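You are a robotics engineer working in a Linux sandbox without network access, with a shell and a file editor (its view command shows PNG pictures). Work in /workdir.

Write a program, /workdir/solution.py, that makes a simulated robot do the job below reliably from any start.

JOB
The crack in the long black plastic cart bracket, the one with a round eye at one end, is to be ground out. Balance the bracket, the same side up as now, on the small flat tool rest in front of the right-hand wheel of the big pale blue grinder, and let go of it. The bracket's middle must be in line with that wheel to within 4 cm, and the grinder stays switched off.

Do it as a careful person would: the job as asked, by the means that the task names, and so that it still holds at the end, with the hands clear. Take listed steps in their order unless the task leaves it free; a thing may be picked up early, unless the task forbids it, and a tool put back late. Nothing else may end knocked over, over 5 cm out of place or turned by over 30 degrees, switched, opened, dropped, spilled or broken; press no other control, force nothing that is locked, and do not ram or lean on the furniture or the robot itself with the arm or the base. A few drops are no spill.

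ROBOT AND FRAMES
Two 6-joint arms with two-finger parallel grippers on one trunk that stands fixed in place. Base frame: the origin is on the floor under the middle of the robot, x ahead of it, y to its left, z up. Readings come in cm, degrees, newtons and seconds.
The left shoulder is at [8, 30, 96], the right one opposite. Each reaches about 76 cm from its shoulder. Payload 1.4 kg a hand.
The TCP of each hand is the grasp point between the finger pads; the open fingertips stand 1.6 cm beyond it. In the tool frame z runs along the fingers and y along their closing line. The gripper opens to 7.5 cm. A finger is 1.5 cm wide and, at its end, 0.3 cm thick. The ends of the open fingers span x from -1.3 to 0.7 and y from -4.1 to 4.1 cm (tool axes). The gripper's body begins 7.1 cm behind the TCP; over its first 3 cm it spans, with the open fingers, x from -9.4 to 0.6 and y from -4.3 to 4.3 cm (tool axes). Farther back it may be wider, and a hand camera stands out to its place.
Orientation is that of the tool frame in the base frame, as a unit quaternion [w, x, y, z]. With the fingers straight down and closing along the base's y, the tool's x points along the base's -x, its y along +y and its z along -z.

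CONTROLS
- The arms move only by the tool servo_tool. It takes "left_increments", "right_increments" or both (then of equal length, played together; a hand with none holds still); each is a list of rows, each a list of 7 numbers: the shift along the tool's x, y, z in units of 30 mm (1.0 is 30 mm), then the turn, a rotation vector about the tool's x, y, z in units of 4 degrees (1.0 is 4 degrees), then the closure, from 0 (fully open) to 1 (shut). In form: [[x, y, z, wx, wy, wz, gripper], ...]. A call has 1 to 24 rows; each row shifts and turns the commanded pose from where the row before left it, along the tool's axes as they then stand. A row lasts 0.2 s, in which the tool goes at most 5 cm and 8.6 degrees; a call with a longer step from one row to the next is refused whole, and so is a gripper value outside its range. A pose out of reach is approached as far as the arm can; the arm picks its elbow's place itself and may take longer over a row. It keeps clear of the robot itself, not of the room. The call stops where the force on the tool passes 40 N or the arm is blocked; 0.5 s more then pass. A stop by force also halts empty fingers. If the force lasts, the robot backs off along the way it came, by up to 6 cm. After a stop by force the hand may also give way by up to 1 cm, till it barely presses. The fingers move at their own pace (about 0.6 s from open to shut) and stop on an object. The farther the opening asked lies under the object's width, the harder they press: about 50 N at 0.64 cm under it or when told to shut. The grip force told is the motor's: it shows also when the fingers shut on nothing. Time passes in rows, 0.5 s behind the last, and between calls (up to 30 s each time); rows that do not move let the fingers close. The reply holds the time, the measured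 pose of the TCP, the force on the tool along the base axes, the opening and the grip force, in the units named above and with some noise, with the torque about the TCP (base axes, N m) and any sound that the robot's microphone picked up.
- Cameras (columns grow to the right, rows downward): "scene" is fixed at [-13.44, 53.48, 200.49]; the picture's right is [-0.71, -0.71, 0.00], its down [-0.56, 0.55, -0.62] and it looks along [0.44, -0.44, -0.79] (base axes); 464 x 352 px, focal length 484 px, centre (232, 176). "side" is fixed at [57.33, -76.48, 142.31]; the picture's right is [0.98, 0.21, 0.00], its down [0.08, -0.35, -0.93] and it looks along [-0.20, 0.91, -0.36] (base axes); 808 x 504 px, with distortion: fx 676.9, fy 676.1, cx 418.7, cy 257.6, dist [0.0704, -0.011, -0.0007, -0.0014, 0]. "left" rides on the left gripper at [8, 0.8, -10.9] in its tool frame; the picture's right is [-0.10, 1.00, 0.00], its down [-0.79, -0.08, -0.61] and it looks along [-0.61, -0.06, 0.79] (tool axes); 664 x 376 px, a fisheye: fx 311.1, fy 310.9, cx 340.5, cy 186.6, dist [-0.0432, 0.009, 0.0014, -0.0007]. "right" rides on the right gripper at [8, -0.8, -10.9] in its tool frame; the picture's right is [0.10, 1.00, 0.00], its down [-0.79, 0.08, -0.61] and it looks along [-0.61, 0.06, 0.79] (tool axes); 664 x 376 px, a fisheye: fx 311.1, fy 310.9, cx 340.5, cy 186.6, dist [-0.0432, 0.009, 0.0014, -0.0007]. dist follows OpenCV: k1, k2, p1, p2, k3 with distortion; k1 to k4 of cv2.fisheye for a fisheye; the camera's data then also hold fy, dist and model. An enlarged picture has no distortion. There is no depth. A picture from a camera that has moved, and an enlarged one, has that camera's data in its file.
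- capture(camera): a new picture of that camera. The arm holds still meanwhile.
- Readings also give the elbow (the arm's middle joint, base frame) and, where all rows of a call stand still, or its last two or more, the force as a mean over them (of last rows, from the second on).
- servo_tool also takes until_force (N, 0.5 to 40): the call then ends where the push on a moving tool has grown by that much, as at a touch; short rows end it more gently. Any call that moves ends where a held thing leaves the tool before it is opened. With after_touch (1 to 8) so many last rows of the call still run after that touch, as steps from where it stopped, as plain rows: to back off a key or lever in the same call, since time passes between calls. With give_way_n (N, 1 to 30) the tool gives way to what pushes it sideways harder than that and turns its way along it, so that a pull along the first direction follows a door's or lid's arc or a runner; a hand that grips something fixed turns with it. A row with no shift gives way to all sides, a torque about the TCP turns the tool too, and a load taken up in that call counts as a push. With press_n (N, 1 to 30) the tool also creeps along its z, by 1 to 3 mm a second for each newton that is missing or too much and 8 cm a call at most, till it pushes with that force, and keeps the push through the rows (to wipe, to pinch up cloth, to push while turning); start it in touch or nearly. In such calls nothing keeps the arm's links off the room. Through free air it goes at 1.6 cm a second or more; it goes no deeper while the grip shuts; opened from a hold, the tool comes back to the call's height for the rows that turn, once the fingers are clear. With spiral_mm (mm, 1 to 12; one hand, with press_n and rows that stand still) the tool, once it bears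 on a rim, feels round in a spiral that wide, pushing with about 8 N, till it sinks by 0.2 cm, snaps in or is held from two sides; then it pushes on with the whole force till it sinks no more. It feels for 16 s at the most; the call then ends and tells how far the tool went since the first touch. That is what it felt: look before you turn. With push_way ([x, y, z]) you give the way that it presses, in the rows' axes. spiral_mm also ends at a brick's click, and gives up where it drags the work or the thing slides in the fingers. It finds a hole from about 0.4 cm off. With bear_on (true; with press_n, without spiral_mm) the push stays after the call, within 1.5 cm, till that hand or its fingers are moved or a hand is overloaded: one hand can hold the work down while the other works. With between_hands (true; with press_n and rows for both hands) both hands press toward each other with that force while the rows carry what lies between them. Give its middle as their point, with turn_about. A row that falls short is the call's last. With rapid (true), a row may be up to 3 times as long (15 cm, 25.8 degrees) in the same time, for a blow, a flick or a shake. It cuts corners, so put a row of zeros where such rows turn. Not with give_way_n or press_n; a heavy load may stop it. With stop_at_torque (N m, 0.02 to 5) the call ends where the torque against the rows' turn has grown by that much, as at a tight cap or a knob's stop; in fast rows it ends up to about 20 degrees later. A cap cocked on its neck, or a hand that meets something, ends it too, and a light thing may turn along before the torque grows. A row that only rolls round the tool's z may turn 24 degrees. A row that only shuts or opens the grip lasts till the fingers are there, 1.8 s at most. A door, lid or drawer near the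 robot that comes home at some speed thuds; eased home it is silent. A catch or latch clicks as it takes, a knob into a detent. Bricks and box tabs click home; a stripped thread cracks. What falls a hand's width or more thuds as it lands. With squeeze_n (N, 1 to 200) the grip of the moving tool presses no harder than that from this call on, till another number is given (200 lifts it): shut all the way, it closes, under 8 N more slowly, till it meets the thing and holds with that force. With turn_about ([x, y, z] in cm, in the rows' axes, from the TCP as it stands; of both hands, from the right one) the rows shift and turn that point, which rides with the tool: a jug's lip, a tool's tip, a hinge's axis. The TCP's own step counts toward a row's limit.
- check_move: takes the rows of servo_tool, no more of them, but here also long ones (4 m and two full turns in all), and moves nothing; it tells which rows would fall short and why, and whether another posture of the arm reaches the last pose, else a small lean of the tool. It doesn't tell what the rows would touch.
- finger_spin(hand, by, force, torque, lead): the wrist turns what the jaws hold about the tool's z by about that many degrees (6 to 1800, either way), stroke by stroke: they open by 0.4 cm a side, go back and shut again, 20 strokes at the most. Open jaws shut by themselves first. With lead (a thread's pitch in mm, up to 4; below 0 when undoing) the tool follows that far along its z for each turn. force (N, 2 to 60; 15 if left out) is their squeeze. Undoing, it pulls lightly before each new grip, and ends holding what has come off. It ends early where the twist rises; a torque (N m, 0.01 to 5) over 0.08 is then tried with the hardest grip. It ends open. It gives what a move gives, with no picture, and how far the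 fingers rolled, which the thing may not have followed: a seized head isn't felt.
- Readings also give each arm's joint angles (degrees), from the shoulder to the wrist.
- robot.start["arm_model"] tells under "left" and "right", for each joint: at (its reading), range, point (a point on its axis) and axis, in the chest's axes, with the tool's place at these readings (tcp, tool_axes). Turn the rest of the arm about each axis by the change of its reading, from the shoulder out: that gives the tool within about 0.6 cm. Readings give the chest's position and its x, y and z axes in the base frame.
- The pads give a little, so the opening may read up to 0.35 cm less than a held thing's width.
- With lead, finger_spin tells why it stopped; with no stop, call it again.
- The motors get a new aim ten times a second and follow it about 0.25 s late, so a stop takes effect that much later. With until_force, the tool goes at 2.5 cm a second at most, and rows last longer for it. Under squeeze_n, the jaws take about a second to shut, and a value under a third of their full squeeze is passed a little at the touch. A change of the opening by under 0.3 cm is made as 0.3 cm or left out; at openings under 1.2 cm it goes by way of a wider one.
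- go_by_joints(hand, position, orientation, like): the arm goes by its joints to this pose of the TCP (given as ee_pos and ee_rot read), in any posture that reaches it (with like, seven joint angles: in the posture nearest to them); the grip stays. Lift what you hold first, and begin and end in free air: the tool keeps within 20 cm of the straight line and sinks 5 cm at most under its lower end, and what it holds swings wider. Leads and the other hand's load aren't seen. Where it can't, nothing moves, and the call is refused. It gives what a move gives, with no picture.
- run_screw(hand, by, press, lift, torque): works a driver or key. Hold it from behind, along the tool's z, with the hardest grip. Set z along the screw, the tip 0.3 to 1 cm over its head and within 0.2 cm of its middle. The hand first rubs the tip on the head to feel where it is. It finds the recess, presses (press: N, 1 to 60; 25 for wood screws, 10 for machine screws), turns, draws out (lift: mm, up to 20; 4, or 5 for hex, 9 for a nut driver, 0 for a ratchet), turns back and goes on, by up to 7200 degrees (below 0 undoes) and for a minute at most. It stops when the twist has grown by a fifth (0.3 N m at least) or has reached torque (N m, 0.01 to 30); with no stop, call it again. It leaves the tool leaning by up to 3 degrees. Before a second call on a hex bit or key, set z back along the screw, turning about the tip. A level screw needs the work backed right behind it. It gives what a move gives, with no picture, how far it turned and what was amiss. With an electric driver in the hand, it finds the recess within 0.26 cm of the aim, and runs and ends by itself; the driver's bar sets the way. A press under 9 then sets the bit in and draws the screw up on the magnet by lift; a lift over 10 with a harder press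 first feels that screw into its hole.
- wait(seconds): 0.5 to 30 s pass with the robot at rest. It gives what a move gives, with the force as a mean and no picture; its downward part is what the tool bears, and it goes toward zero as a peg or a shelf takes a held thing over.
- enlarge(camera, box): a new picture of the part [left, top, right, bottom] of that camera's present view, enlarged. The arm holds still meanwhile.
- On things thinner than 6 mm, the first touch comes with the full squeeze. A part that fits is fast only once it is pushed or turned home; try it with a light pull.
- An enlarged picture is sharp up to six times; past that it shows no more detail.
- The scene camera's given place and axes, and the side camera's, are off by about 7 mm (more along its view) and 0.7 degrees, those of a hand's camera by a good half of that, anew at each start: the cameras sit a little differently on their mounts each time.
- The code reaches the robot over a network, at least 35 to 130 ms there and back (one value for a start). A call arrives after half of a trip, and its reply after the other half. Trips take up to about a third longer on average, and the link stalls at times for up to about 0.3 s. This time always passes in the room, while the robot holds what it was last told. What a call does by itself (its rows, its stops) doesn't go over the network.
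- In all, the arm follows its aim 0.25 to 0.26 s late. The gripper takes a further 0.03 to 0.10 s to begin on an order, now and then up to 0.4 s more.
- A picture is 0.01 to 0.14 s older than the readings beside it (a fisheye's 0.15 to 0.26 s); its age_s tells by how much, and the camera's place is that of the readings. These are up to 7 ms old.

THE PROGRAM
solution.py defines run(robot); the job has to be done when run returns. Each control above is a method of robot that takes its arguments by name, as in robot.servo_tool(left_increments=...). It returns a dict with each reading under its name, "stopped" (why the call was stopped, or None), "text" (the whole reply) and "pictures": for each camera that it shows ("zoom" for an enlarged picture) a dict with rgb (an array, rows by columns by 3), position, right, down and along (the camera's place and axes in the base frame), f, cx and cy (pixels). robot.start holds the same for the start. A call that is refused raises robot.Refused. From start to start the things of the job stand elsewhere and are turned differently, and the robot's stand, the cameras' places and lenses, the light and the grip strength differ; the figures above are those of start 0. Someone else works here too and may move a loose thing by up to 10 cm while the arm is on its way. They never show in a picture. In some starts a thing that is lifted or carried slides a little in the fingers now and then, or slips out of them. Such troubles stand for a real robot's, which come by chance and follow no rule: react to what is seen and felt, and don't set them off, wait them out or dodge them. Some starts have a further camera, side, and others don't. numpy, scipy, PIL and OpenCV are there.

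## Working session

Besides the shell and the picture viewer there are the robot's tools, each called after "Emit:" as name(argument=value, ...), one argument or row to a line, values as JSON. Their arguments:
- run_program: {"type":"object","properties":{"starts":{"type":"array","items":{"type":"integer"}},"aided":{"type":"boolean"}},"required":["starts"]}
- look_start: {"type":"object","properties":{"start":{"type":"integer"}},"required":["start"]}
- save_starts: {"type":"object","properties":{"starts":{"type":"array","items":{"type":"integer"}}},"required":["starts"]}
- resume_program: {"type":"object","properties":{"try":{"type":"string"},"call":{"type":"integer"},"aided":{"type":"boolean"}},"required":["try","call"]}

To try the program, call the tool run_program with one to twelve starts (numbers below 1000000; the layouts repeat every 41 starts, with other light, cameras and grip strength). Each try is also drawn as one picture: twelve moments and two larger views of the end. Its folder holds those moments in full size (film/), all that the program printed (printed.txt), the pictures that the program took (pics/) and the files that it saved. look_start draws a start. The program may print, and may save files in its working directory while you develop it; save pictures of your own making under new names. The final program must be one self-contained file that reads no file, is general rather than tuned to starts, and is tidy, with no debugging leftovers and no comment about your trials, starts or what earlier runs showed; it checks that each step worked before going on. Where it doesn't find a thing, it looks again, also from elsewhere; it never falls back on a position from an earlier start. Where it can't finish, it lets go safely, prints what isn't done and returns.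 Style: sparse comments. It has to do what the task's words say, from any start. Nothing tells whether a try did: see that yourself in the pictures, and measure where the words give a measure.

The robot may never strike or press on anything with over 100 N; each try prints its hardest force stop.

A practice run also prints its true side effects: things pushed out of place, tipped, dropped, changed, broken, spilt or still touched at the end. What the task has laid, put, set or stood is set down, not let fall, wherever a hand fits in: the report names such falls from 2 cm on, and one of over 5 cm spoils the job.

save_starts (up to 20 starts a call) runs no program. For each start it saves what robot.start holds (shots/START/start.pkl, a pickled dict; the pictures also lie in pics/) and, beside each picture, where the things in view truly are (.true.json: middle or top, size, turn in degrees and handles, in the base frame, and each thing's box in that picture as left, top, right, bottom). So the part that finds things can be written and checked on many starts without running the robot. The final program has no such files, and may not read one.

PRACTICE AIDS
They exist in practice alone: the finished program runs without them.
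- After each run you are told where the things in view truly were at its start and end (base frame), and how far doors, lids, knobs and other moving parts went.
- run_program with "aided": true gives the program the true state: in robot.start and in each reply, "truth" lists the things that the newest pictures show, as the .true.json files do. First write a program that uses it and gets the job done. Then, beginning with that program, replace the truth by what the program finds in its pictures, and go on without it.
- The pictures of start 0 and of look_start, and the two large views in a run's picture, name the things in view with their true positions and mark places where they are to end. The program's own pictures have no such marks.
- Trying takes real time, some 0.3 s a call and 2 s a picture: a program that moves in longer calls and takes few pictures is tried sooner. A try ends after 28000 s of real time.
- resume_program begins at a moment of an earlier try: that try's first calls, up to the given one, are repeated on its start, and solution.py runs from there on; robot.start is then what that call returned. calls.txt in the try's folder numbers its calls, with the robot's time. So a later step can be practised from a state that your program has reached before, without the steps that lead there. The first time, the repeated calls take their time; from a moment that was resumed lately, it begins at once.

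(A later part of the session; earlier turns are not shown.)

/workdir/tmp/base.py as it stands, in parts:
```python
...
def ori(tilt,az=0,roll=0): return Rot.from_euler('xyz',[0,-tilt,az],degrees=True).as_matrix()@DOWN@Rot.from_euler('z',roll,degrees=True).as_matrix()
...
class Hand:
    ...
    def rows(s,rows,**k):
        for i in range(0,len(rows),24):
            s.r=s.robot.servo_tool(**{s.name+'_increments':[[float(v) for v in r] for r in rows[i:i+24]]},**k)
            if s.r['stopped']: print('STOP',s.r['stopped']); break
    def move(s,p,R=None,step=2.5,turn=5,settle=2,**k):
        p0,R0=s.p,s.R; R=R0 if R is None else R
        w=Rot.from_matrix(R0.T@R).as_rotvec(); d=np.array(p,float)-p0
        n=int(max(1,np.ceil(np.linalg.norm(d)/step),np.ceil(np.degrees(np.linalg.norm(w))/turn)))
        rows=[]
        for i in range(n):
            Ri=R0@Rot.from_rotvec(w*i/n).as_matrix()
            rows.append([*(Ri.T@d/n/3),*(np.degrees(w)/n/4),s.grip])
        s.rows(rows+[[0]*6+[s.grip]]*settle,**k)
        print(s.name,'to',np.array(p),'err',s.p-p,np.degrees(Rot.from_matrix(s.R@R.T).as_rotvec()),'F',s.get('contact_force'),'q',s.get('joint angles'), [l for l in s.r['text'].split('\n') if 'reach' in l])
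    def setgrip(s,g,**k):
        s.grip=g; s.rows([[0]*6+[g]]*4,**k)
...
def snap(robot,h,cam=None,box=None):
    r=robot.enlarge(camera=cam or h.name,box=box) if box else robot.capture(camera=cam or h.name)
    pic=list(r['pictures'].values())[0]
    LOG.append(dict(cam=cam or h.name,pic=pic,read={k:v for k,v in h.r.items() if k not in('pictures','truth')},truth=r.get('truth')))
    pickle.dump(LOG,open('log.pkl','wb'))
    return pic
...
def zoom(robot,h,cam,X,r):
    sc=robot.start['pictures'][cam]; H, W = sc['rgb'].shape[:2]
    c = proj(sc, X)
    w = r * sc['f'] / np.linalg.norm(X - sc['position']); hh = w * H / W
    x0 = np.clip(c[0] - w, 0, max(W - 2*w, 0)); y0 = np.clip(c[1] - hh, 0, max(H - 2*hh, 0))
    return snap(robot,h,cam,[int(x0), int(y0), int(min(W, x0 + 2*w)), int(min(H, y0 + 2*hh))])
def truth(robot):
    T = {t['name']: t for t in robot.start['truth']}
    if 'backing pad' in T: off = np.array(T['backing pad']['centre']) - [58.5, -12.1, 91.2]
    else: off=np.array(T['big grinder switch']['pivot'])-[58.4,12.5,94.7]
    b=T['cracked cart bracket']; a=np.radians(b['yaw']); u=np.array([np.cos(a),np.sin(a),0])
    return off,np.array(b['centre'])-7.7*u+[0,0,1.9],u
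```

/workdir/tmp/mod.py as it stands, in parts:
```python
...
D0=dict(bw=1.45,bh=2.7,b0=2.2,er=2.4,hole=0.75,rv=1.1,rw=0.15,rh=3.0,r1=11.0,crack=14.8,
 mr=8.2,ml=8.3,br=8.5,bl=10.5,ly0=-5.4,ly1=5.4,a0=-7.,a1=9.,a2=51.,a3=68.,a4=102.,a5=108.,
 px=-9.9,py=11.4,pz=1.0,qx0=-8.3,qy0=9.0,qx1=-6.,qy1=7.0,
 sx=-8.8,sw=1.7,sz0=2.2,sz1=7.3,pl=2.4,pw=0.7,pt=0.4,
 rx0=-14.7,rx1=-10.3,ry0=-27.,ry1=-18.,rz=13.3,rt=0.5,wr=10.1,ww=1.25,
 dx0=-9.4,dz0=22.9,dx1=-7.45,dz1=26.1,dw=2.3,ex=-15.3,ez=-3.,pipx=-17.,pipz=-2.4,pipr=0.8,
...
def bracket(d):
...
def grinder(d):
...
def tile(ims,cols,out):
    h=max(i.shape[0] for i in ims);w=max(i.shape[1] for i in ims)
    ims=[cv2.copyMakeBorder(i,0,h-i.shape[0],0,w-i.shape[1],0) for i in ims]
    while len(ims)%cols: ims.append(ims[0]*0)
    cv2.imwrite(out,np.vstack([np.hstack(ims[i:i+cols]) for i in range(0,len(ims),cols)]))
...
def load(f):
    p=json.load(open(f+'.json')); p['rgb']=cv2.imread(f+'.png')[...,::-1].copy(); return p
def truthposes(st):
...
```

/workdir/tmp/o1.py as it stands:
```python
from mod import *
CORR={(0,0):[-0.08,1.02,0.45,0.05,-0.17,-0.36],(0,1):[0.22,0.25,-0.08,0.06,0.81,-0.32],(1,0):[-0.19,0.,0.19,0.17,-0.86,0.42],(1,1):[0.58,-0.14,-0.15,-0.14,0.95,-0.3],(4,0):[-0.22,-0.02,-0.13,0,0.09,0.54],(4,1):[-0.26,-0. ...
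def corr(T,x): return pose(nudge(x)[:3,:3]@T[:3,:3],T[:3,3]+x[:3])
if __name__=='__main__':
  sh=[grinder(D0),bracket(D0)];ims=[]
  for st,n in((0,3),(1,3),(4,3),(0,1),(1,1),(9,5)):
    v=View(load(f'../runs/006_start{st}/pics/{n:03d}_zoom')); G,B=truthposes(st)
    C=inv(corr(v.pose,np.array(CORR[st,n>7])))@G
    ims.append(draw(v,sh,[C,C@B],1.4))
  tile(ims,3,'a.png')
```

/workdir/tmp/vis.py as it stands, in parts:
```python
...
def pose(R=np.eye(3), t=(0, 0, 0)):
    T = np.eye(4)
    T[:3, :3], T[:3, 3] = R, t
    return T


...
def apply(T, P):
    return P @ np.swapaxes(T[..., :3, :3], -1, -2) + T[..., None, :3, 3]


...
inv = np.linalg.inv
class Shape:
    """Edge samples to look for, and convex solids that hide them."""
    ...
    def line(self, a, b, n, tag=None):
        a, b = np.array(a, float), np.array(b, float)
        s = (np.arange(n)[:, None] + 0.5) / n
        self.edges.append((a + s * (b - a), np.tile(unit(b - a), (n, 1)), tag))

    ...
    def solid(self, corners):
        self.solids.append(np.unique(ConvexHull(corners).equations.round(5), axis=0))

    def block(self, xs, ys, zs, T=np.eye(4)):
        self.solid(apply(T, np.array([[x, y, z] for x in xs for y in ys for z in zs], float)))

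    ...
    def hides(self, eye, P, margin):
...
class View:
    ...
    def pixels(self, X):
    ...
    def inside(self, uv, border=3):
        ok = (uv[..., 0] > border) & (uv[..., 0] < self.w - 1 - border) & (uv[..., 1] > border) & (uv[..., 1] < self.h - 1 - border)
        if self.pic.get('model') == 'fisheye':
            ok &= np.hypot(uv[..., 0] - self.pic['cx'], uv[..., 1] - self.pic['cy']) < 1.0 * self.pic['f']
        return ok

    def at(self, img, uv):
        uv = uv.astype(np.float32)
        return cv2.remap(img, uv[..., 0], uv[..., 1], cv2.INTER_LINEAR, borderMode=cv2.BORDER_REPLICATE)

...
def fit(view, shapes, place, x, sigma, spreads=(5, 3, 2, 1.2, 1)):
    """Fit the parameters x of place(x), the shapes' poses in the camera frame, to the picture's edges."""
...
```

View /workdir/tmp/a.png

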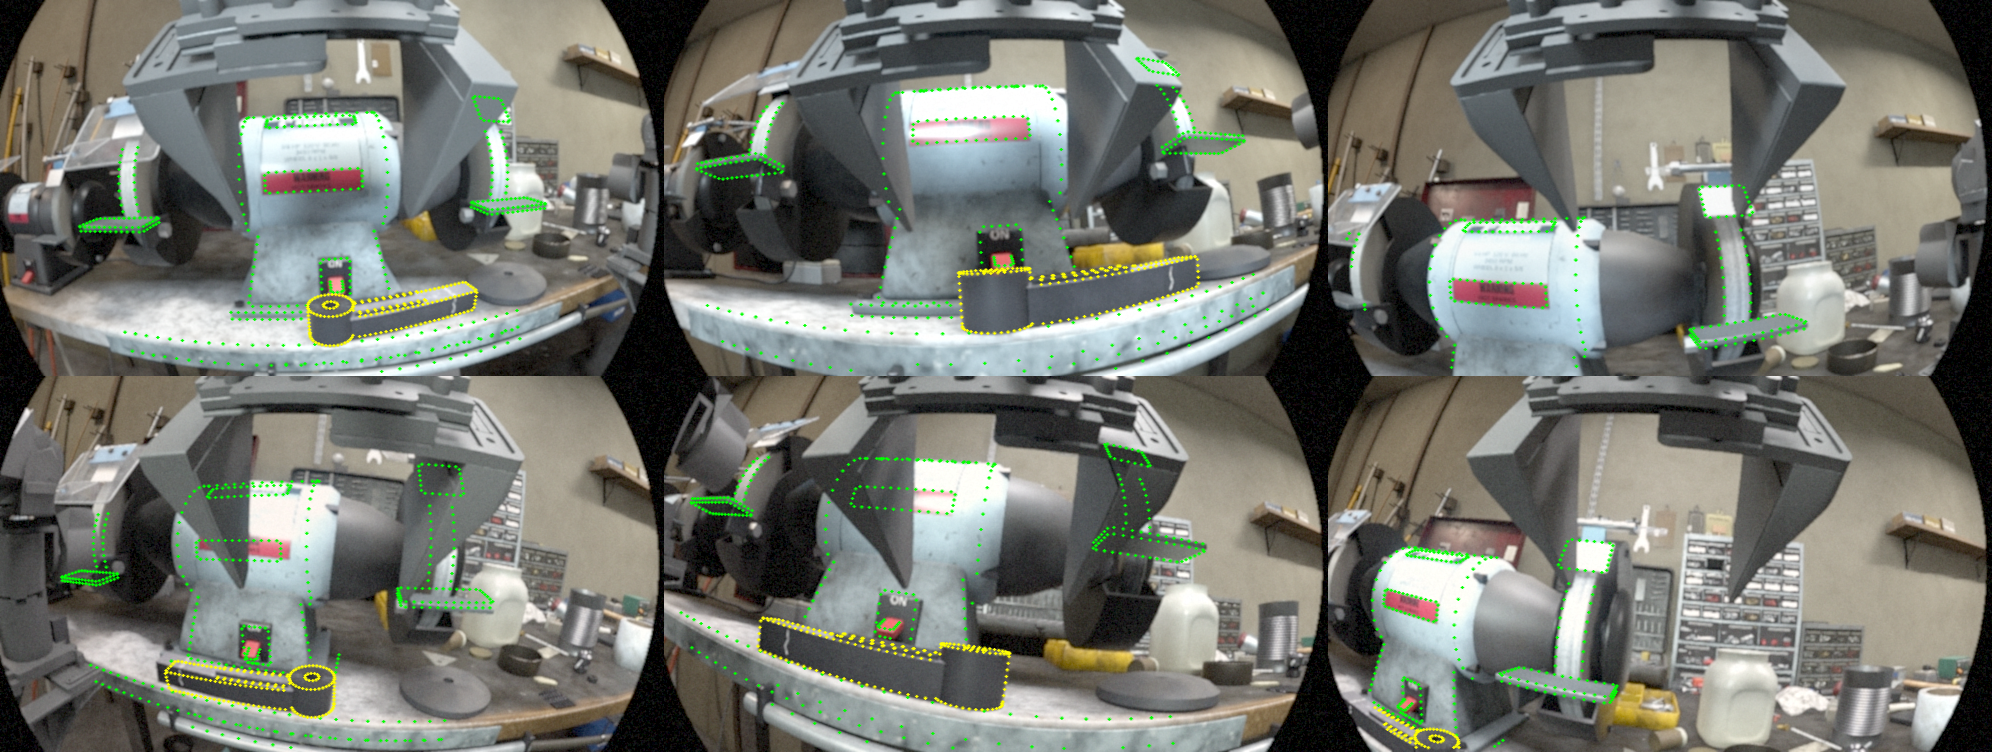

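```bash
cd /workdir; sed -i "s/^        print(s.name,'to'/        note(s.name,'to'/; s/print('STOP'/note('STOP'/" tmp/base.py; cat >> tmp/base.py <<'E'
def note(*a):
    with open('notes.txt','a') as f: print(*a,file=f)
E
cat tmp/base.py - > solution.py <<'E'
def run(robot):
    off,eye,u=truth(robot)
    h=Hand(robot,'left' if u[1]<0 else 'right'); sg=1 if h.name=='left' else -1
    for X,r in ((eye+7.7*u-[0,0,2],13),(off+[55,-8,104],14),(off+[62,14.5,102],24),(off+[56,37,104],14)): zoom(robot,h,'scene',X,r)
    h.move([27,sg*30,100],ori(20))
    h.move([34+off[0],sg*15,108],ori(45)); snap(robot,h)
    h.move([40+off[0],eye[1],104],ori(50)); snap(robot,h)
    h.move([42+off[0],eye[1],99],ori(68)); snap(robot,h)
    h.move([48+off[0],eye[1],96],ori(68)); snap(robot,h)
    h.move([44+off[0],eye[1],108],ori(68)); snap(robot,h)
    for g in (1,0.36,0):
        h.setgrip(g); snap(robot,h); snap(robot,h,box=[160,110,520,376])
    for c in ('scene','side'): zoom(robot,h,c,h.p-[4,0,-3],12)
    y=-8+off[1]+7*sg
    h.move([44+off[0],y,110],ori(68)); snap(robot,h)
    h.move([52+off[0],y,108],ori(68)); snap(robot,h)
    for c in ('scene','side'): zoom(robot,h,c,h.p-[4,0,-3],14)
E
```

```text
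(no output)
```

Emit:
run_program(
  starts=[3,7,8,15],
  aided=true,
)

```text
start 3: the program ran to its end; ended at 24 s after 32 calls; force stops 0; side effects: none; picture: runs/008_start3/film.png
truly, at the start (base frame, cm): cracked cart bracket middle [49.7, 6.6, 91.9], turned 92.0 degrees; drill bit middle [49.8, -28.1, 90.2], turned 6.0 degrees; drill bit middle [50.4, -31.4, 90.2], turned 6.0 degrees; drill bit middle [50.6, -32.0, 90.2], turned 6.0 degrees; plastic offcut middle [56.0, -31.9, 90.2], turned -122.0 degrees; thread die middle [54.4, -43.5, 90.4], turned -90.0 degrees; hex nut middle [61.1, -30.2, 90.9], turned 17.0 degrees; backing pad middle [53.5, -12.1, 91.2], turned -90.0 degrees; shallow tin middle [62.0, -29.4, 91.5], turned -90.0 degrees; tap wrench middle [58.7, -43.8, 91.9], turned -60.0 degrees; big grinder switch middle [52.3, 12.5, 94.2], turned to -25.0 degrees (shut -25.0, open 25.0); brass cap middle [67.4, -23.9, 90.4], turned -90.0 degrees; gusset plate middle [65.5, -14.0, 90.1], turned -50.0 degrees; steel shim middle [68.6, -42.0, 90.1], turned -66.0 degrees; solder spool middle [70.2, -18.7, 91.5], turned -55.0 degrees; big grinder left eye shield middle [51.3, 37.0, 114.5], turned to -48.0 degrees (shut -48.0, open 160.0)
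truly, at the end (base frame, cm): cracked cart bracket middle [49.7, 6.6, 91.9], turned 92.0 degrees; coarse grinding wheel middle [62.0, -8.0, 106.2], turned to 0.0 degrees (shut 0.0, open 360.0); backing pad middle [53.5, -12.1, 91.2], turned -90.0 degrees; big grinder right eye shield middle [61.1, -8.0, 119.9], turned to 160.0 degrees (shut -48.0, open 160.0); drill bit middle [49.8, -28.1, 90.2], turned 6.0 degrees; drill bit middle [50.0, -28.7, 90.2], turned 6.0 degrees; drill bit middle [50.1, -29.4, 90.2], turned 6.0 degrees; drill bit middle [50.2, -30.0, 90.2], turned 6.0 degrees; drill bit middle [50.3, -30.7, 90.2], turned 6.0 degrees; drill bit middle [50.4, -31.4, 90.2], turned 6.0 degrees; drill bit middle [50.6, -32.0, 90.2], turned 6.0 degrees; gusset plate middle [65.5, -14.0, 90.1], turned -50.0 degrees; plastic offcut middle [56.0, -31.9, 90.2], turned -122.0 degrees; big grinder switch middle [52.3, 12.5, 94.2], turned to -25.0 degrees (shut -25.0, open 25.0); hex nut middle [61.1, -30.2, 90.9], turned 17.0 degrees; shallow tin middle [62.0, -29.4, 91.5], turned -90.0 degrees
truly, parts that move: big grinder switch turns from -25 (shut) to 25 (open) degrees: -25 at the start, -25 to -25 on the way, -25 at the end; big grinder left eye shield turns from -48 (shut) to 160 (open) degrees: -48 at the start, -48 to -48 on the way, -48 at the end; fine grinding wheel turns from 0 (shut) to 360 (open) degrees: 0 at the start, 0 to 0 on the way, 0 at the end; small grinding wheel turns from 0 (shut) to 360 (open) degrees: 0 at the start, 0 to 0 on the way, 0 at the end; small grinder switch turns from -25 (shut) to 25 (open) degrees: -25 at the start, -25 to -25 on the way, -25 at the end; coarse grinding wheel turns from 0 (shut) to 360 (open) degrees: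 0 at the start, 0 to 0 on the way, 0 at the end; big grinder right eye shield turns from -48 (shut) to 160 (open) degrees: 160 at the start, 160 to 160 on the way, 160 at the end

start 7: the program ran to its end; ended at 27 s after 32 calls; force stops 0; side effects: none; picture: runs/008_start7/film.png
truly, at the start (base frame, cm): cracked cart bracket middle [54.6, 22.4, 91.9], turned 86.0 degrees; drill bit middle [55.6, -27.0, 90.2], turned 6.0 degrees; drill bit middle [55.4, -26.4, 90.2], turned 6.0 degrees; drill bit middle [55.3, -25.7, 90.2], turned 6.0 degrees; drill bit middle [55.2, -25.0, 90.2], turned 6.0 degrees; drill bit middle [55.1, -24.4, 90.2], turned 6.0 degrees; drill bit middle [55.0, -23.7, 90.2], turned 6.0 degrees; drill bit middle [54.8, -23.1, 90.2], turned 6.0 degrees; thread die middle [59.4, -38.5, 90.4], turned -90.0 degrees; plastic offcut middle [61.0, -26.9, 90.2], turned -122.0 degrees; big grinder switch middle [57.3, 17.5, 94.2], turned to -25.0 degrees (shut -25.0, open 25.0); tap wrench middle [63.7, -38.8, 91.9], turned -60.0 degrees; hex nut middle [66.1, -25.2, 90.9], turned 17.0 degrees; shallow tin middle [67.0, -24.4, 91.5], turned -90.0 degrees; washer middle [68.2, -24.1, 90.5], turned -149.0 degrees; backing pad middle [58.5, -7.1, 91.2], turned -90.0 degrees
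truly, at the end (base frame, cm): cracked cart bracket middle [54.6, 22.4, 91.9], turned 86.0 degrees; coarse grinding wheel middle [67.0, -3.0, 106.2], turned to 0.0 degrees (shut 0.0, open 360.0); backing pad middle [58.5, -7.1, 91.2], turned -90.0 degrees; big grinder right eye shield middle [66.1, -3.0, 119.9], turned to 160.0 degrees (shut -48.0, open 160.0); drill bit middle [54.8, -23.1, 90.2], turned 6.0 degrees; drill bit middle [55.0, -23.7, 90.2], turned 6.0 degrees; drill bit middle [55.1, -24.4, 90.2], turned 6.0 degrees; big grinder switch middle [57.3, 17.5, 94.2], turned to -25.0 degrees (shut -25.0, open 25.0); drill bit middle [55.2, -25.0, 90.2], turned 6.0 degrees; drill bit middle [55.3, -25.7, 90.2], turned 6.0 degrees; drill bit middle [55.4, -26.4, 90.2], turned 6.0 degrees; drill bit middle [55.6, -27.0, 90.2], turned 6.0 degrees; gusset plate middle [70.5, -9.0, 90.1], turned -50.0 degrees; plastic offcut middle [61.0, -26.9, 90.2], turned -122.0 degrees; hex nut middle [66.1, -25.2, 90.9], turned 17.0 degrees; shallow tin middle [67.0, -24.4, 91.5], turned -90.0 degrees
truly, parts that move: big grinder switch turns from -25 (shut) to 25 (open) degrees: -25 at the start, -25 to -25 on the way, -25 at the end; big grinder left eye shield turns from -48 (shut) to 160 (open) degrees: -48 at the start, -48 to -48 on the way, -48 at the end; fine grinding wheel turns from 0 (shut) to 360 (open) degrees: 0 at the start, 0 to 0 on the way, 0 at the end; small grinding wheel turns from 0 (shut) to 360 (open) degrees: 0 at the start, 0 to 0 on the way, 0 at the end; coarse grinding wheel turns from 0 (shut) to 360 (open) degrees: 0 at the start, 0 to 0 on the way, 0 at the end; big grinder right eye shield turns from -48 (shut) to 160 (open) degrees: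 160 at the start, 160 to 160 on the way, 160 at the end; small grinder right eye shield turns from -48 (shut) to 160 (open) degrees: 160 at the start, 160 to 160 on the way, 160 at the end; small grinder switch turns from -25 (shut) to 25 (open) degrees: -25 at the start, -25 to -25 on the way, -25 at the end

start 8: the program ran to its end; ended at 24 s after 32 calls; force stops 0; side effects: none; picture: runs/008_start8/film.png
truly, at the start (base frame, cm): cracked cart bracket middle [54.2, 16.1, 91.9], turned -94.0 degrees; drill bit middle [54.8, -28.1, 90.2], turned 6.0 degrees; drill bit middle [55.0, -28.7, 90.2], turned 6.0 degrees; drill bit middle [55.1, -29.4, 90.2], turned 6.0 degrees; drill bit middle [55.2, -30.0, 90.2], turned 6.0 degrees; drill bit middle [55.3, -30.7, 90.2], turned 6.0 degrees; drill bit middle [55.4, -31.4, 90.2], turned 6.0 degrees; drill bit middle [55.6, -32.0, 90.2], turned 6.0 degrees; plastic offcut middle [61.0, -31.9, 90.2], turned -122.0 degrees; thread die middle [59.4, -43.5, 90.4], turned -90.0 degrees; backing pad middle [58.5, -12.1, 91.2], turned -90.0 degrees; hex nut middle [66.1, -30.2, 90.9], turned 17.0 degrees; shallow tin middle [67.0, -29.4, 91.5], turned -90.0 degrees; tap wrench middle [63.7, -43.8, 91.9], turned -60.0 degrees; big grinder switch middle [57.3, 12.5, 94.2], turned to -25.0 degrees (shut -25.0, open 25.0); brass cap middle [72.4, -23.9, 90.4], turned -90.0 degrees
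truly, at the end (base frame, cm): cracked cart bracket middle [54.2, 16.1, 91.9], turned -94.0 degrees; drill bit middle [54.8, -28.1, 90.2], turned 6.0 degrees; drill bit middle [55.0, -28.7, 90.2], turned 6.0 degrees; drill bit middle [55.1, -29.4, 90.2], turned 6.0 degrees; drill bit middle [55.2, -30.0, 90.2], turned 6.0 degrees; drill bit middle [55.3, -30.7, 90.2], turned 6.0 degrees; drill bit middle [55.4, -31.4, 90.2], turned 6.0 degrees; drill bit middle [55.6, -32.0, 90.2], turned 6.0 degrees; coarse grinding wheel middle [67.0, -8.0, 106.2], turned to 0.0 degrees (shut 0.0, open 360.0); big grinder right eye shield middle [66.1, -8.0, 119.9], turned to 160.0 degrees (shut -48.0, open 160.0); big grinder switch middle [57.3, 12.5, 94.2], turned to -25.0 degrees (shut -25.0, open 25.0); plastic offcut middle [61.0, -31.9, 90.2], turned -122.0 degrees; backing pad middle [58.5, -12.1, 91.2], turned -90.0 degrees; thread die middle [59.4, -43.5, 90.4], turned -90.0 degrees; hex nut middle [66.1, -30.2, 90.9], turned 17.0 degrees; shallow tin middle [67.0, -29.4, 91.5], turned -90.0 degrees
truly, parts that move: big grinder switch turns from -25 (shut) to 25 (open) degrees: -25 at the start, -25 to -25 on the way, -25 at the end; big grinder left eye shield turns from -48 (shut) to 160 (open) degrees: -48 at the start, -48 to -48 on the way, -48 at the end; fine grinding wheel turns from 0 (shut) to 360 (open) degrees: 0 at the start, 0 to 0 on the way, 0 at the end; coarse grinding wheel turns from 0 (shut) to 360 (open) degrees: 0 at the start, 0 to 0 on the way, 0 at the end; big grinder right eye shield turns from -48 (shut) to 160 (open) degrees: 160 at the start, 160 to 160 on the way, 160 at the end

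start 15: the program ran to its end; ended at 24 s after 32 calls; force stops 0; side effects: none; picture: runs/008_start15/film.png
truly, at the start (base frame, cm): cracked cart bracket middle [59.0, 6.2, 91.9], turned -94.0 degrees; drill bit middle [59.8, -33.1, 90.2], turned 6.0 degrees; drill bit middle [60.0, -33.7, 90.2], turned 6.0 degrees; drill bit middle [60.1, -34.4, 90.2], turned 6.0 degrees; drill bit middle [60.2, -35.0, 90.2], turned 6.0 degrees; drill bit middle [60.3, -35.7, 90.2], turned 6.0 degrees; drill bit middle [60.4, -36.4, 90.2], turned 6.0 degrees; drill bit middle [60.6, -37.0, 90.2], turned 6.0 degrees; backing pad middle [63.5, -17.1, 91.2], turned -90.0 degrees; plastic offcut middle [66.0, -36.9, 90.2], turned -122.0 degrees; thread die middle [64.4, -48.5, 90.4], turned -90.0 degrees; hex nut middle [71.1, -35.2, 90.9], turned 17.0 degrees; big grinder switch middle [62.3, 7.5, 94.2], turned to -25.0 degrees (shut -25.0, open 25.0); shallow tin middle [72.0, -34.4, 91.5], turned -90.0 degrees; big grinder left eye shield middle [61.3, 32.0, 114.5], turned to -48.0 degrees (shut -48.0, open 160.0); tap wrench middle [68.7, -48.8, 91.9], turned -60.0 degrees
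truly, at the end (base frame, cm): cracked cart bracket middle [59.0, 6.2, 91.9], turned -94.0 degrees; coarse grinding wheel middle [72.0, -13.0, 106.2], turned to 0.0 degrees (shut 0.0, open 360.0); big grinder right eye shield middle [71.1, -13.0, 119.9], turned to 160.0 degrees (shut -48.0, open 160.0); big grinder switch middle [62.3, 7.5, 94.2], turned to -25.0 degrees (shut -25.0, open 25.0); drill bit middle [59.8, -33.1, 90.2], turned 6.0 degrees; drill bit middle [60.0, -33.7, 90.2], turned 6.0 degrees; drill bit middle [60.1, -34.4, 90.2], turned 6.0 degrees; drill bit middle [60.2, -35.0, 90.2], turned 6.0 degrees; backing pad middle [63.5, -17.1, 91.2], turned -90.0 degrees; drill bit middle [60.3, -35.7, 90.2], turned 6.0 degrees; drill bit middle [60.4, -36.4, 90.2], turned 6.0 degrees; drill bit middle [60.6, -37.0, 90.2], turned 6.0 degrees; plastic offcut middle [66.0, -36.9, 90.2], turned -122.0 degrees; gusset plate middle [75.5, -19.0, 90.1], turned -50.0 degrees; thread die middle [64.4, -48.5, 90.4], turned -90.0 degrees; shallow tin middle [72.0, -34.4, 91.5], turned -90.0 degrees
truly, parts that move: big grinder switch turns from -25 (shut) to 25 (open) degrees: -25 at the start, -25 to -25 on the way, -25 at the end; big grinder left eye shield turns from -48 (shut) to 160 (open) degrees: -48 at the start, -48 to -48 on the way, -48 at the end; fine grinding wheel turns from 0 (shut) to 360 (open) degrees: 0 at the start, 0 to 0 on the way, 0 at the end; coarse grinding wheel turns from 0 (shut) to 360 (open) degrees: 0 at the start, 0 to 0 on the way, 0 at the end; big grinder right eye shield turns from -48 (shut) to 160 (open) degrees: 160 at the start, 160 to 160 on the way, 160 at the end
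```

```bash
cd /workdir/tmp; python3 - <<'E'
from mod import *
L=pickle.load(open('../runs/008_start15/log.pkl','rb')) if (pickle:=__import__('pickle')) else 0
g=lambda l:(255*(l['pic']['rgb'][...,::-1]/255)**0.6).astype('uint8')
tile([g(L[i]) for i in (10,12,14)],3,'a.png')
for i in (10,12,14): print({k:v for k,v in L[i]['pic'].items() if k in('f','cx','cy')},L[i]['read']['left_opening'])
E
```

```text
{'f': 412.4, 'cx': 333.2, 'cy': 216.9} 0.0
{'f': 412.4, 'cx': 333.2, 'cy': 216.9} 4.82
{'f': 412.4, 'cx': 333.2, 'cy': 216.9} 7.5
```

View /workdir/tmp/a.png

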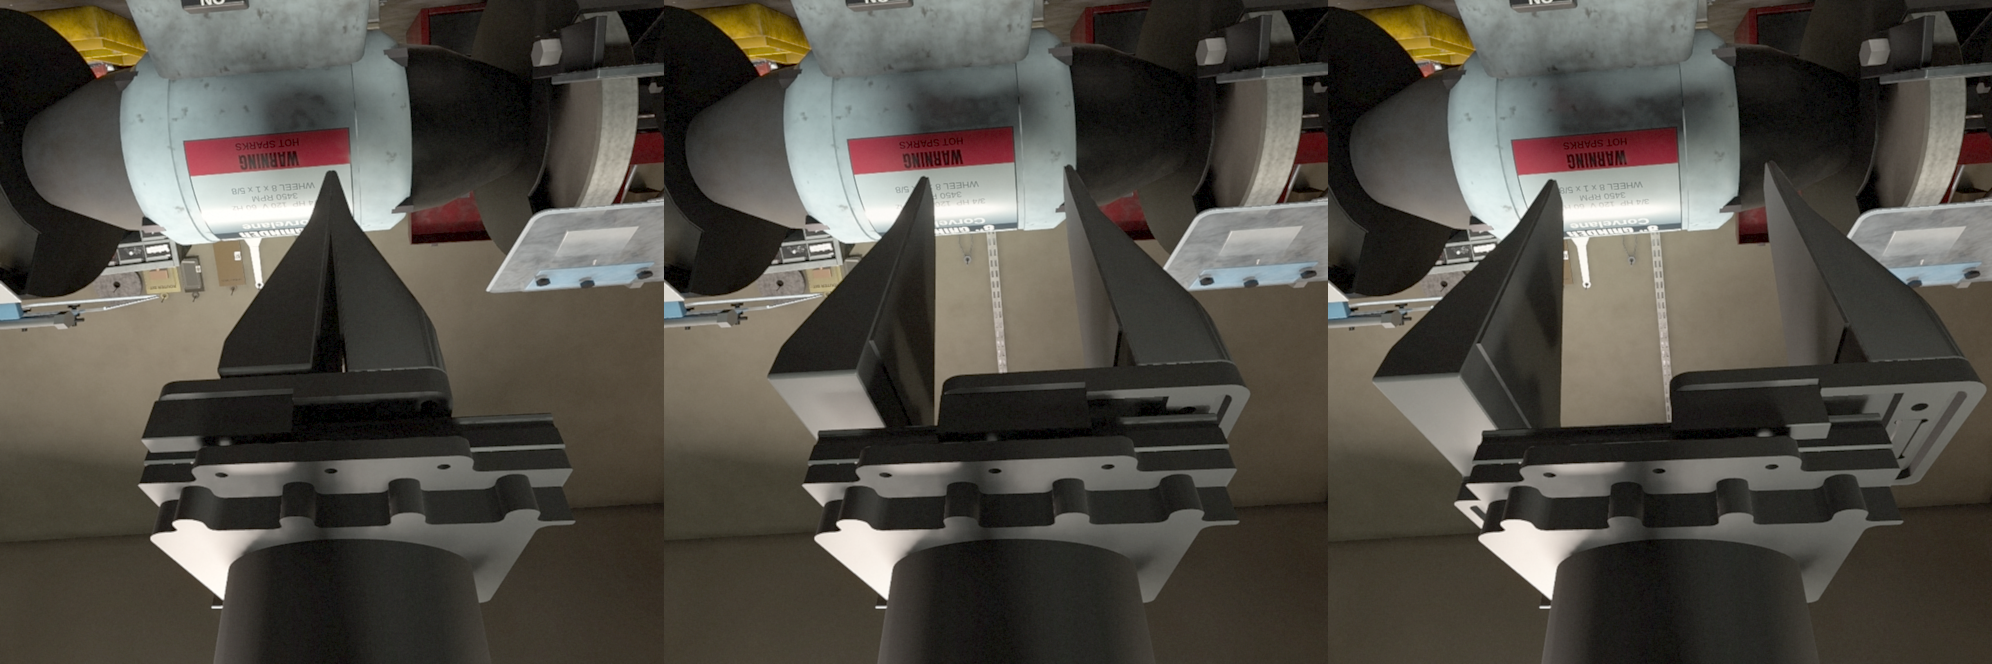

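```bash
cd /workdir/tmp; cat > f1.py <<'E'
from mod import *
import pickle
np.set_printoptions(precision=2,suppress=True,linewidth=200)
def quat(q): return Rot.from_quat(np.roll(q,-1)).as_matrix()
def toolpose(l): h=l['cam']; return pose(quat(l['read'][h+'_ee_rot']),l['read'][h+'_ee_pos'])
if __name__=='__main__':
  L=pickle.load(open('../runs/008_start15/log.pkl','rb'))
  V=[View(L[i]['pic']) for i in (10,12,14)]; O=[0,4.82,7.5]
  M=inv(toolpose(L[10]))@V[0].pose; print(M)
  from scipy.optimize import least_squares
  for n,sg,uv in [('ltip',-1,[(329,171),(262,177),(225,180)]),('rtip',1,[(335,171),(405,165),(441,161)]),('lbi',-1,[(312,367),(194,372),(135,375)]),('lbo',-1,[(218,372),(104,377),(45,380)]),('lknee',-1,[(228,315),(139,322),(92,325)]),('rknee',1,[(420,310),(533,295),(590,290)])]:
    r=least_squares(lambda p:np.concatenate([v.pixels(apply(inv(M),np.array([p+[0,sg*o/2,0]])))[0]-u for v,o,u in zip(V,O,uv)]),np.zeros(3)); print(n,r.x,r.fun)
  # outline traced on the plane x=0.7
  g=cv2.GaussianBlur(L[12]['pic']['rgb'].astype('f4').mean(2),(0,0),.7)
  zs=np.arange(2.4,-6,-0.02); ys=np.arange(-6,6,0.02)
  ims=[]
  for v in V:
    P=np.stack(np.broadcast_arrays(0.7,ys[None],zs[:,None]),-1)
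    im=v.at(v.pic['rgb'][...,::-1].copy(),v.pixels(apply(inv(M),P))); im=(255*(im/255)**.5).astype('uint8')
    for z in range(-5,3): im[int((2.4-z)/.02),::3]=(0,255,255)
    for y in range(-5,6): im[::3,int((y+6)/.02)]=(0,255,255)
    ims.append(im)
  tile(ims,3,'a.png')
E
python3 f1.py
```

```text
[[ -0.1   -0.79  -0.61   8.02]
 [  1.    -0.08  -0.06   0.56]
 [ -0.    -0.61   0.79 -11.04]
 [  0.     0.     0.     1.  ]]
ltip [ 0.41 -0.29  1.47] [ 0.06  0.23 -0.13 -0.15  0.07 -0.08]
rtip [ 0.36 -0.07  1.57] [ 0.48 -0.47 -1.45 -0.16  0.97  0.63]
lbi [ 0.53 -0.6  -6.24] [-0.78 -1.15  2.09  0.33 -1.31  0.84]
lbo [ 0.55 -2.55 -6.25] [-0.46 -1.02  1.19  0.31 -0.73  0.74]
lknee [-0.43 -3.04 -4.02] [-0.17  0.86  0.63 -0.48 -0.46 -0.4 ]
rknee [ 0.6   1.84 -4.89] [ 0.79 -5.72 -2.99  2.29  2.19  3.31]
```

View /workdir/tmp/a.png

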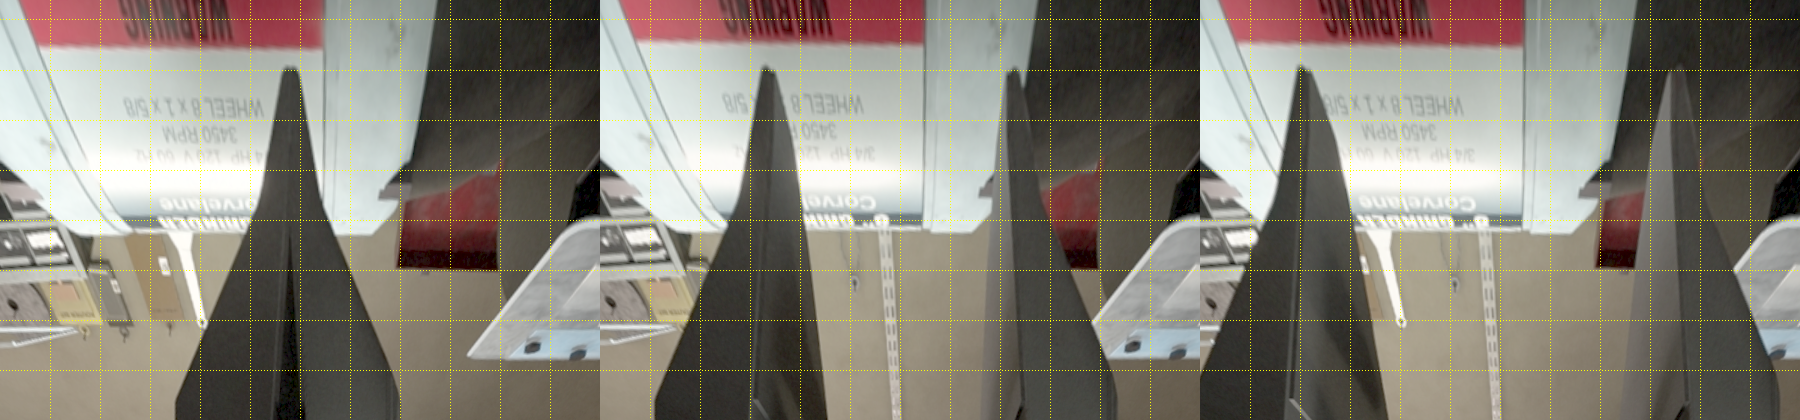

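```bash
cd /workdir/tmp; cat >> mod.py <<'E'
F0=dict(fx=0.5,z0=1.4,t0=0.17,t1=0.6,t2=0.87,t3=2.28,b0=-0.8,b1=-1.2,b2=-2.2,b3=-3.5,zb=-6.25)
def fingers(d,o,edges=True):
    g=type('D',(),d); s=Shape()
    for k in (-1,1):
        y=k*o/2
        out=[[g.fx,y+k*t,z] for t,z in((g.t0,g.z0),(g.t1,-1.1),(g.t2,-1.8),(g.t3,-5.3))]
        back=[[x,y,z] for x,z in((g.b0,1.4),(g.b1,0.4),(g.b2,-1.4),(g.b3,-3))]
        if edges:
            for a,b,n in zip(out,out[1:],(10,2,10)): s.line(a,b,n,'out')
            s.line([g.fx,y,g.z0],out[0],4,'tip')
            if o>3:
                for a,b,n in zip(back,back[1:],(5,6,4)): s.line(a,b,n,'back')
        else:
            s.solid(out+back+[[g.fx,y,g.z0],[g.fx,y,-6.3],[g.fx,y+2.4*k,-6.3],[-6,y,-6.3],[-6,y+2.4*k,-6.3]])
    if not edges: s.block([-9.4,1.0],[-6.5,6.5],[-10,-6.0])
    return s
def patches(d):
    g=type('D',(),d); A=16.2*Z
    grid=lambda a,b,n,m:[q.ravel()[:,None] for q in np.meshgrid(np.linspace(*a,n),np.linspace(*b,m))]
    def on(angles,ys,r,n,m):
        a,y=grid(np.radians(angles),ys,n,m); return A+y*Y+(r+0.05)*(np.sin(a)*Z-np.cos(a)*X)
    def wall(x,ys,zs,n,m):
        y,z=grid(ys,zs,n,m); return x*X+y*Y+z*Z
    def floor(xs,ys,z,n,m):
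        x,y=grid(xs,ys,n,m); return x*X+y*Y+z*Z
    P={}
    P['pale']=np.r_[on([14,40],[-9,9],g.mr,3,10),on([-25,110],[-7,7],g.mr,10,2),on([-25,110],[-9.5,9.5],g.br,10,2),on([-28,-12],[-5,5],g.mr,2,6)]
    P['red']=on([-4,6],[-4.9,4.9],g.mr,3,10)
    P['band']=on([55,64],[-4.9,4.9],g.mr,2,6)
    P['cone']=np.r_[on([-40,100],[-13,13],6.3,8,2),on([-40,100],[-17,17],5.3,8,2)]
    P['rim']=on([-8,30],[-22.5,22.5],g.wr,8,2)
    P['guard']=on([-75,-35],[-22.5,22.5],11.6,6,2)
    P['ped']=np.r_[wall(-7.6,[1,6],[4.5,7.5],4,3),wall(-7.6,[-6.5,-4.8],[4.5,7.5],2,3)]
    P['sw']=wall(g.sx-.05,[-3.2,-.8],[5.6,6.8],2,3)
    P['paddle']=floor([-10.4,-10.3],[-2.3,-1.7],4.4,2,3)
    P['bench']=floor([-15,-11],[14,30],0,3,6)
    P['apron']=wall(g.ex-.05,[-20,20],[-1.5,-.6],10,2)
    return P
E
cat > c1.py <<'E'
from f1 import *
from o1 import corr
import glob
def views():
    for d in sorted(glob.glob('../runs/00[78]_start*')):
        st=int(d.split('start')[1]); G,B=truthposes(st)
        for i,l in enumerate(pickle.load(open(d+'/log.pkl','rb'))): yield st,i,l,G,B
if __name__=='__main__':
  sh=[grinder(D0),bracket(D0)]; rng=np.random.default_rng(0); out=[]; PP=patches(D0); stats={k:[] for k in PP}
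  for st,i,l,G,B in views():
    hand=l['cam'] in('left','right')
    if not hand and (i>3): continue
    v=View(l['pic']); S=sh+([fingers(F0,l['read'][l['cam']+'_opening'],False)] if hand else [])
    M=inv(v.pose)@toolpose(l) if hand else None
    place=lambda x:(lambda C:[C,C@B]+([M] if hand else []))(inv(corr(v.pose,x))@G)
    sig=np.array([1,1,1,4,4,4]) if hand else np.array([.5,.5,.5,.5,.5,.5]); best=None
    for k in range(6):
        x,q=fit(v,S,place,rng.normal(size=6)*sig*.5*(k>0),sig,(16,10,6,3,2,1.2) if not hand else (10,6,3,2,1.2))
        sc=q[0]*3+q[1]
        if best is None or sc>best[0]: best=(sc,x,q)
    _,x,q=best; out.append(dict(st=st,i=i,x=x,q=q)); print(st,i,l['cam'],x,q[:2],flush=True)
    P=place(x)
    for k,p in PP.items():
        Xc=apply(P[0],p); uv=v.pixels(Xc); ok=v.inside(uv)
        for s,T in zip(S,P): ok&=~s.hides(inv(T)[:3,3],apply(inv(T),Xc),-0.1)
        stats[k].append(v.at(v.img,uv[ok][None])[0].mean(0) if ok.sum()>2 else np.full(3,np.nan))
  pickle.dump(out,open('c1.pkl','wb'))
  ref=np.array(stats['pale']).mean(1)
  for k in PP:
    a=np.array(stats[k]); print(k,np.nanpercentile(a.mean(1)-ref,[10,50,90]),np.nanpercentile(a[:,0]-a[:,1],[10,50,90]))
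E
time python3 c1.py > c1.txt; awk 'NR%3==0' c1.txt | head -32; tail -11 c1.txt
```

```text
0 2 left [ 0.21  0.37 -0.68 -1.6  -0.31  0.53] [0.6  0.75]
0 5 left [ 0.8   0.18 -1.   -1.7  -1.41 -0.04] [0.58 0.73]
0 10 left [ 0.24 -0.21  0.01 -1.88  1.45  0.96] [0.7  0.45]
0 13 left [ 0.67 -0.08  0.17 -1.05  1.7   1.66] [0.66 0.  ]
4 2 right [ 1.84 -1.55 -1.54 -0.06  0.82  2.7 ] [0.68 0.55]
4 5 right [-0.17  0.04 -1.19 -2.27  0.53 -1.43] [0.58 0.73]
4 10 right [ 0.36 -0.4  -0.7  -2.25  1.72 -0.49] [0.65 0.67]
4 13 right [-0.01 -0.03 -0.37 -1.29  2.19 -1.02] [0.67 0.78]
15 2 scene [-0.05 -0.11  0.35  0.16  0.04  0.5 ] [0.65 0.79]
15 5 left [-0.27  0.01 -0.35 -0.39  0.21  2.04] [0.62 0.78]
15 8 left [-0.23 -0.2  -0.75 -1.12  0.28  2.3 ] [0.72 0.73]
15 11 left [-0.23 -0.33 -0.76 -1.11  0.15  2.44] [0.72 0.67]
15 14 left [-1.11 -2.58  0.31 -1.56  2.31  4.86] [0.69 0.  ]
3 0 scene [ 0.55  0.06  0.52  0.2  -0.56  0.68] [0.72 0.78]
3 3 scene [ 0.31  0.07  0.62  0.47 -0.82  0.2 ] [0.6 0. ]
3 6 right [-0.91  0.2   0.6   1.   -1.41  1.52] [0.6  0.82]
3 9 right [-0.78  0.33  0.69  0.95 -1.34  1.71] [0.67 0.75]
3 12 right [-0.53  1.1   0.62  1.38 -1.56  0.33] [0.76 0.  ]
3 17 right [-1.1   0.79  1.28  0.86 -1.8   0.41] [0.78 0.05]
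7 1 scene [-0.33 -0.03 -0.4  -0.26  0.07  0.63] [0.66 0.8 ]
7 4 right [ 4.01 -1.34 -0.06  0.2   5.    2.29] [0.66 0.64]
7 7 right [ 0.69 -0.82 -1.18 -3.6   1.05  0.01] [0.5  0.72]
7 10 right [ 1.49  0.44 -1.01 -2.79  0.93 -2.74] [0.71 0.  ]
7 13 right [-0.65  0.18  1.08 -1.42  5.02 -0.15] [0.61 0.59]
7 18 right [-0.26  0.27 -0.75 -1.82  3.11 -1.77] [0.75 0.14]
8 2 scene [-0.7  -0.75 -0.31 -0.11  1.03 -0.04] [0.66 0.81]
8 5 left [-1.09  0.14  0.32 -2.51 -2.1  -0.62] [0.57 0.77]
8 8 left [-1.31 -0.32  0.16 -2.09 -2.59 -0.3 ] [0.72 0.  ]
8 11 left [-1.34 -0.35  0.18 -2.09 -2.54 -0.26] [0.72 0.  ]
8 14 left [-0.57 -1.37  0.12 -2.6  -2.83  2.33] [0.69 0.  ]
pale [0. 0. 0.] [-0.13 -0.08 -0.03]
cone [-1.29 -1.   -0.59] [-0.04 -0.01  0.03]
pale [0. 0. 0.] [-0.13 -0.08 -0.03]
red [-0.84 -0.66  0.03] [0.28 0.86 0.95]
band [-0.11  0.24  0.44] [-0.09 -0.05 -0.  ]
cone [-1.29 -1.   -0.59] [-0.04 -0.01  0.03]
rim [-0.43  0.03  0.39] [-0.06 -0.02  0.02]
guard [-1.56 -1.33 -0.94] [-0.03 -0.    0.05]
ped [-0.39 -0.13  0.13] [-0.13 -0.09 -0.06]
sw [-1.51 -1.02 -0.64] [-0.07  0.    0.24]
paddle [-0.63 -0.05  0.24] [0.31 0.86 1.04]
bench [-0.57  0.2   0.68] [-0.01 -0.    0.04]
apron [-0.53  0.04  0.44] [-0.11 -0.04 -0.01]
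real	0m17.806s
user	0m17.874s
sys	0m0.156s
```

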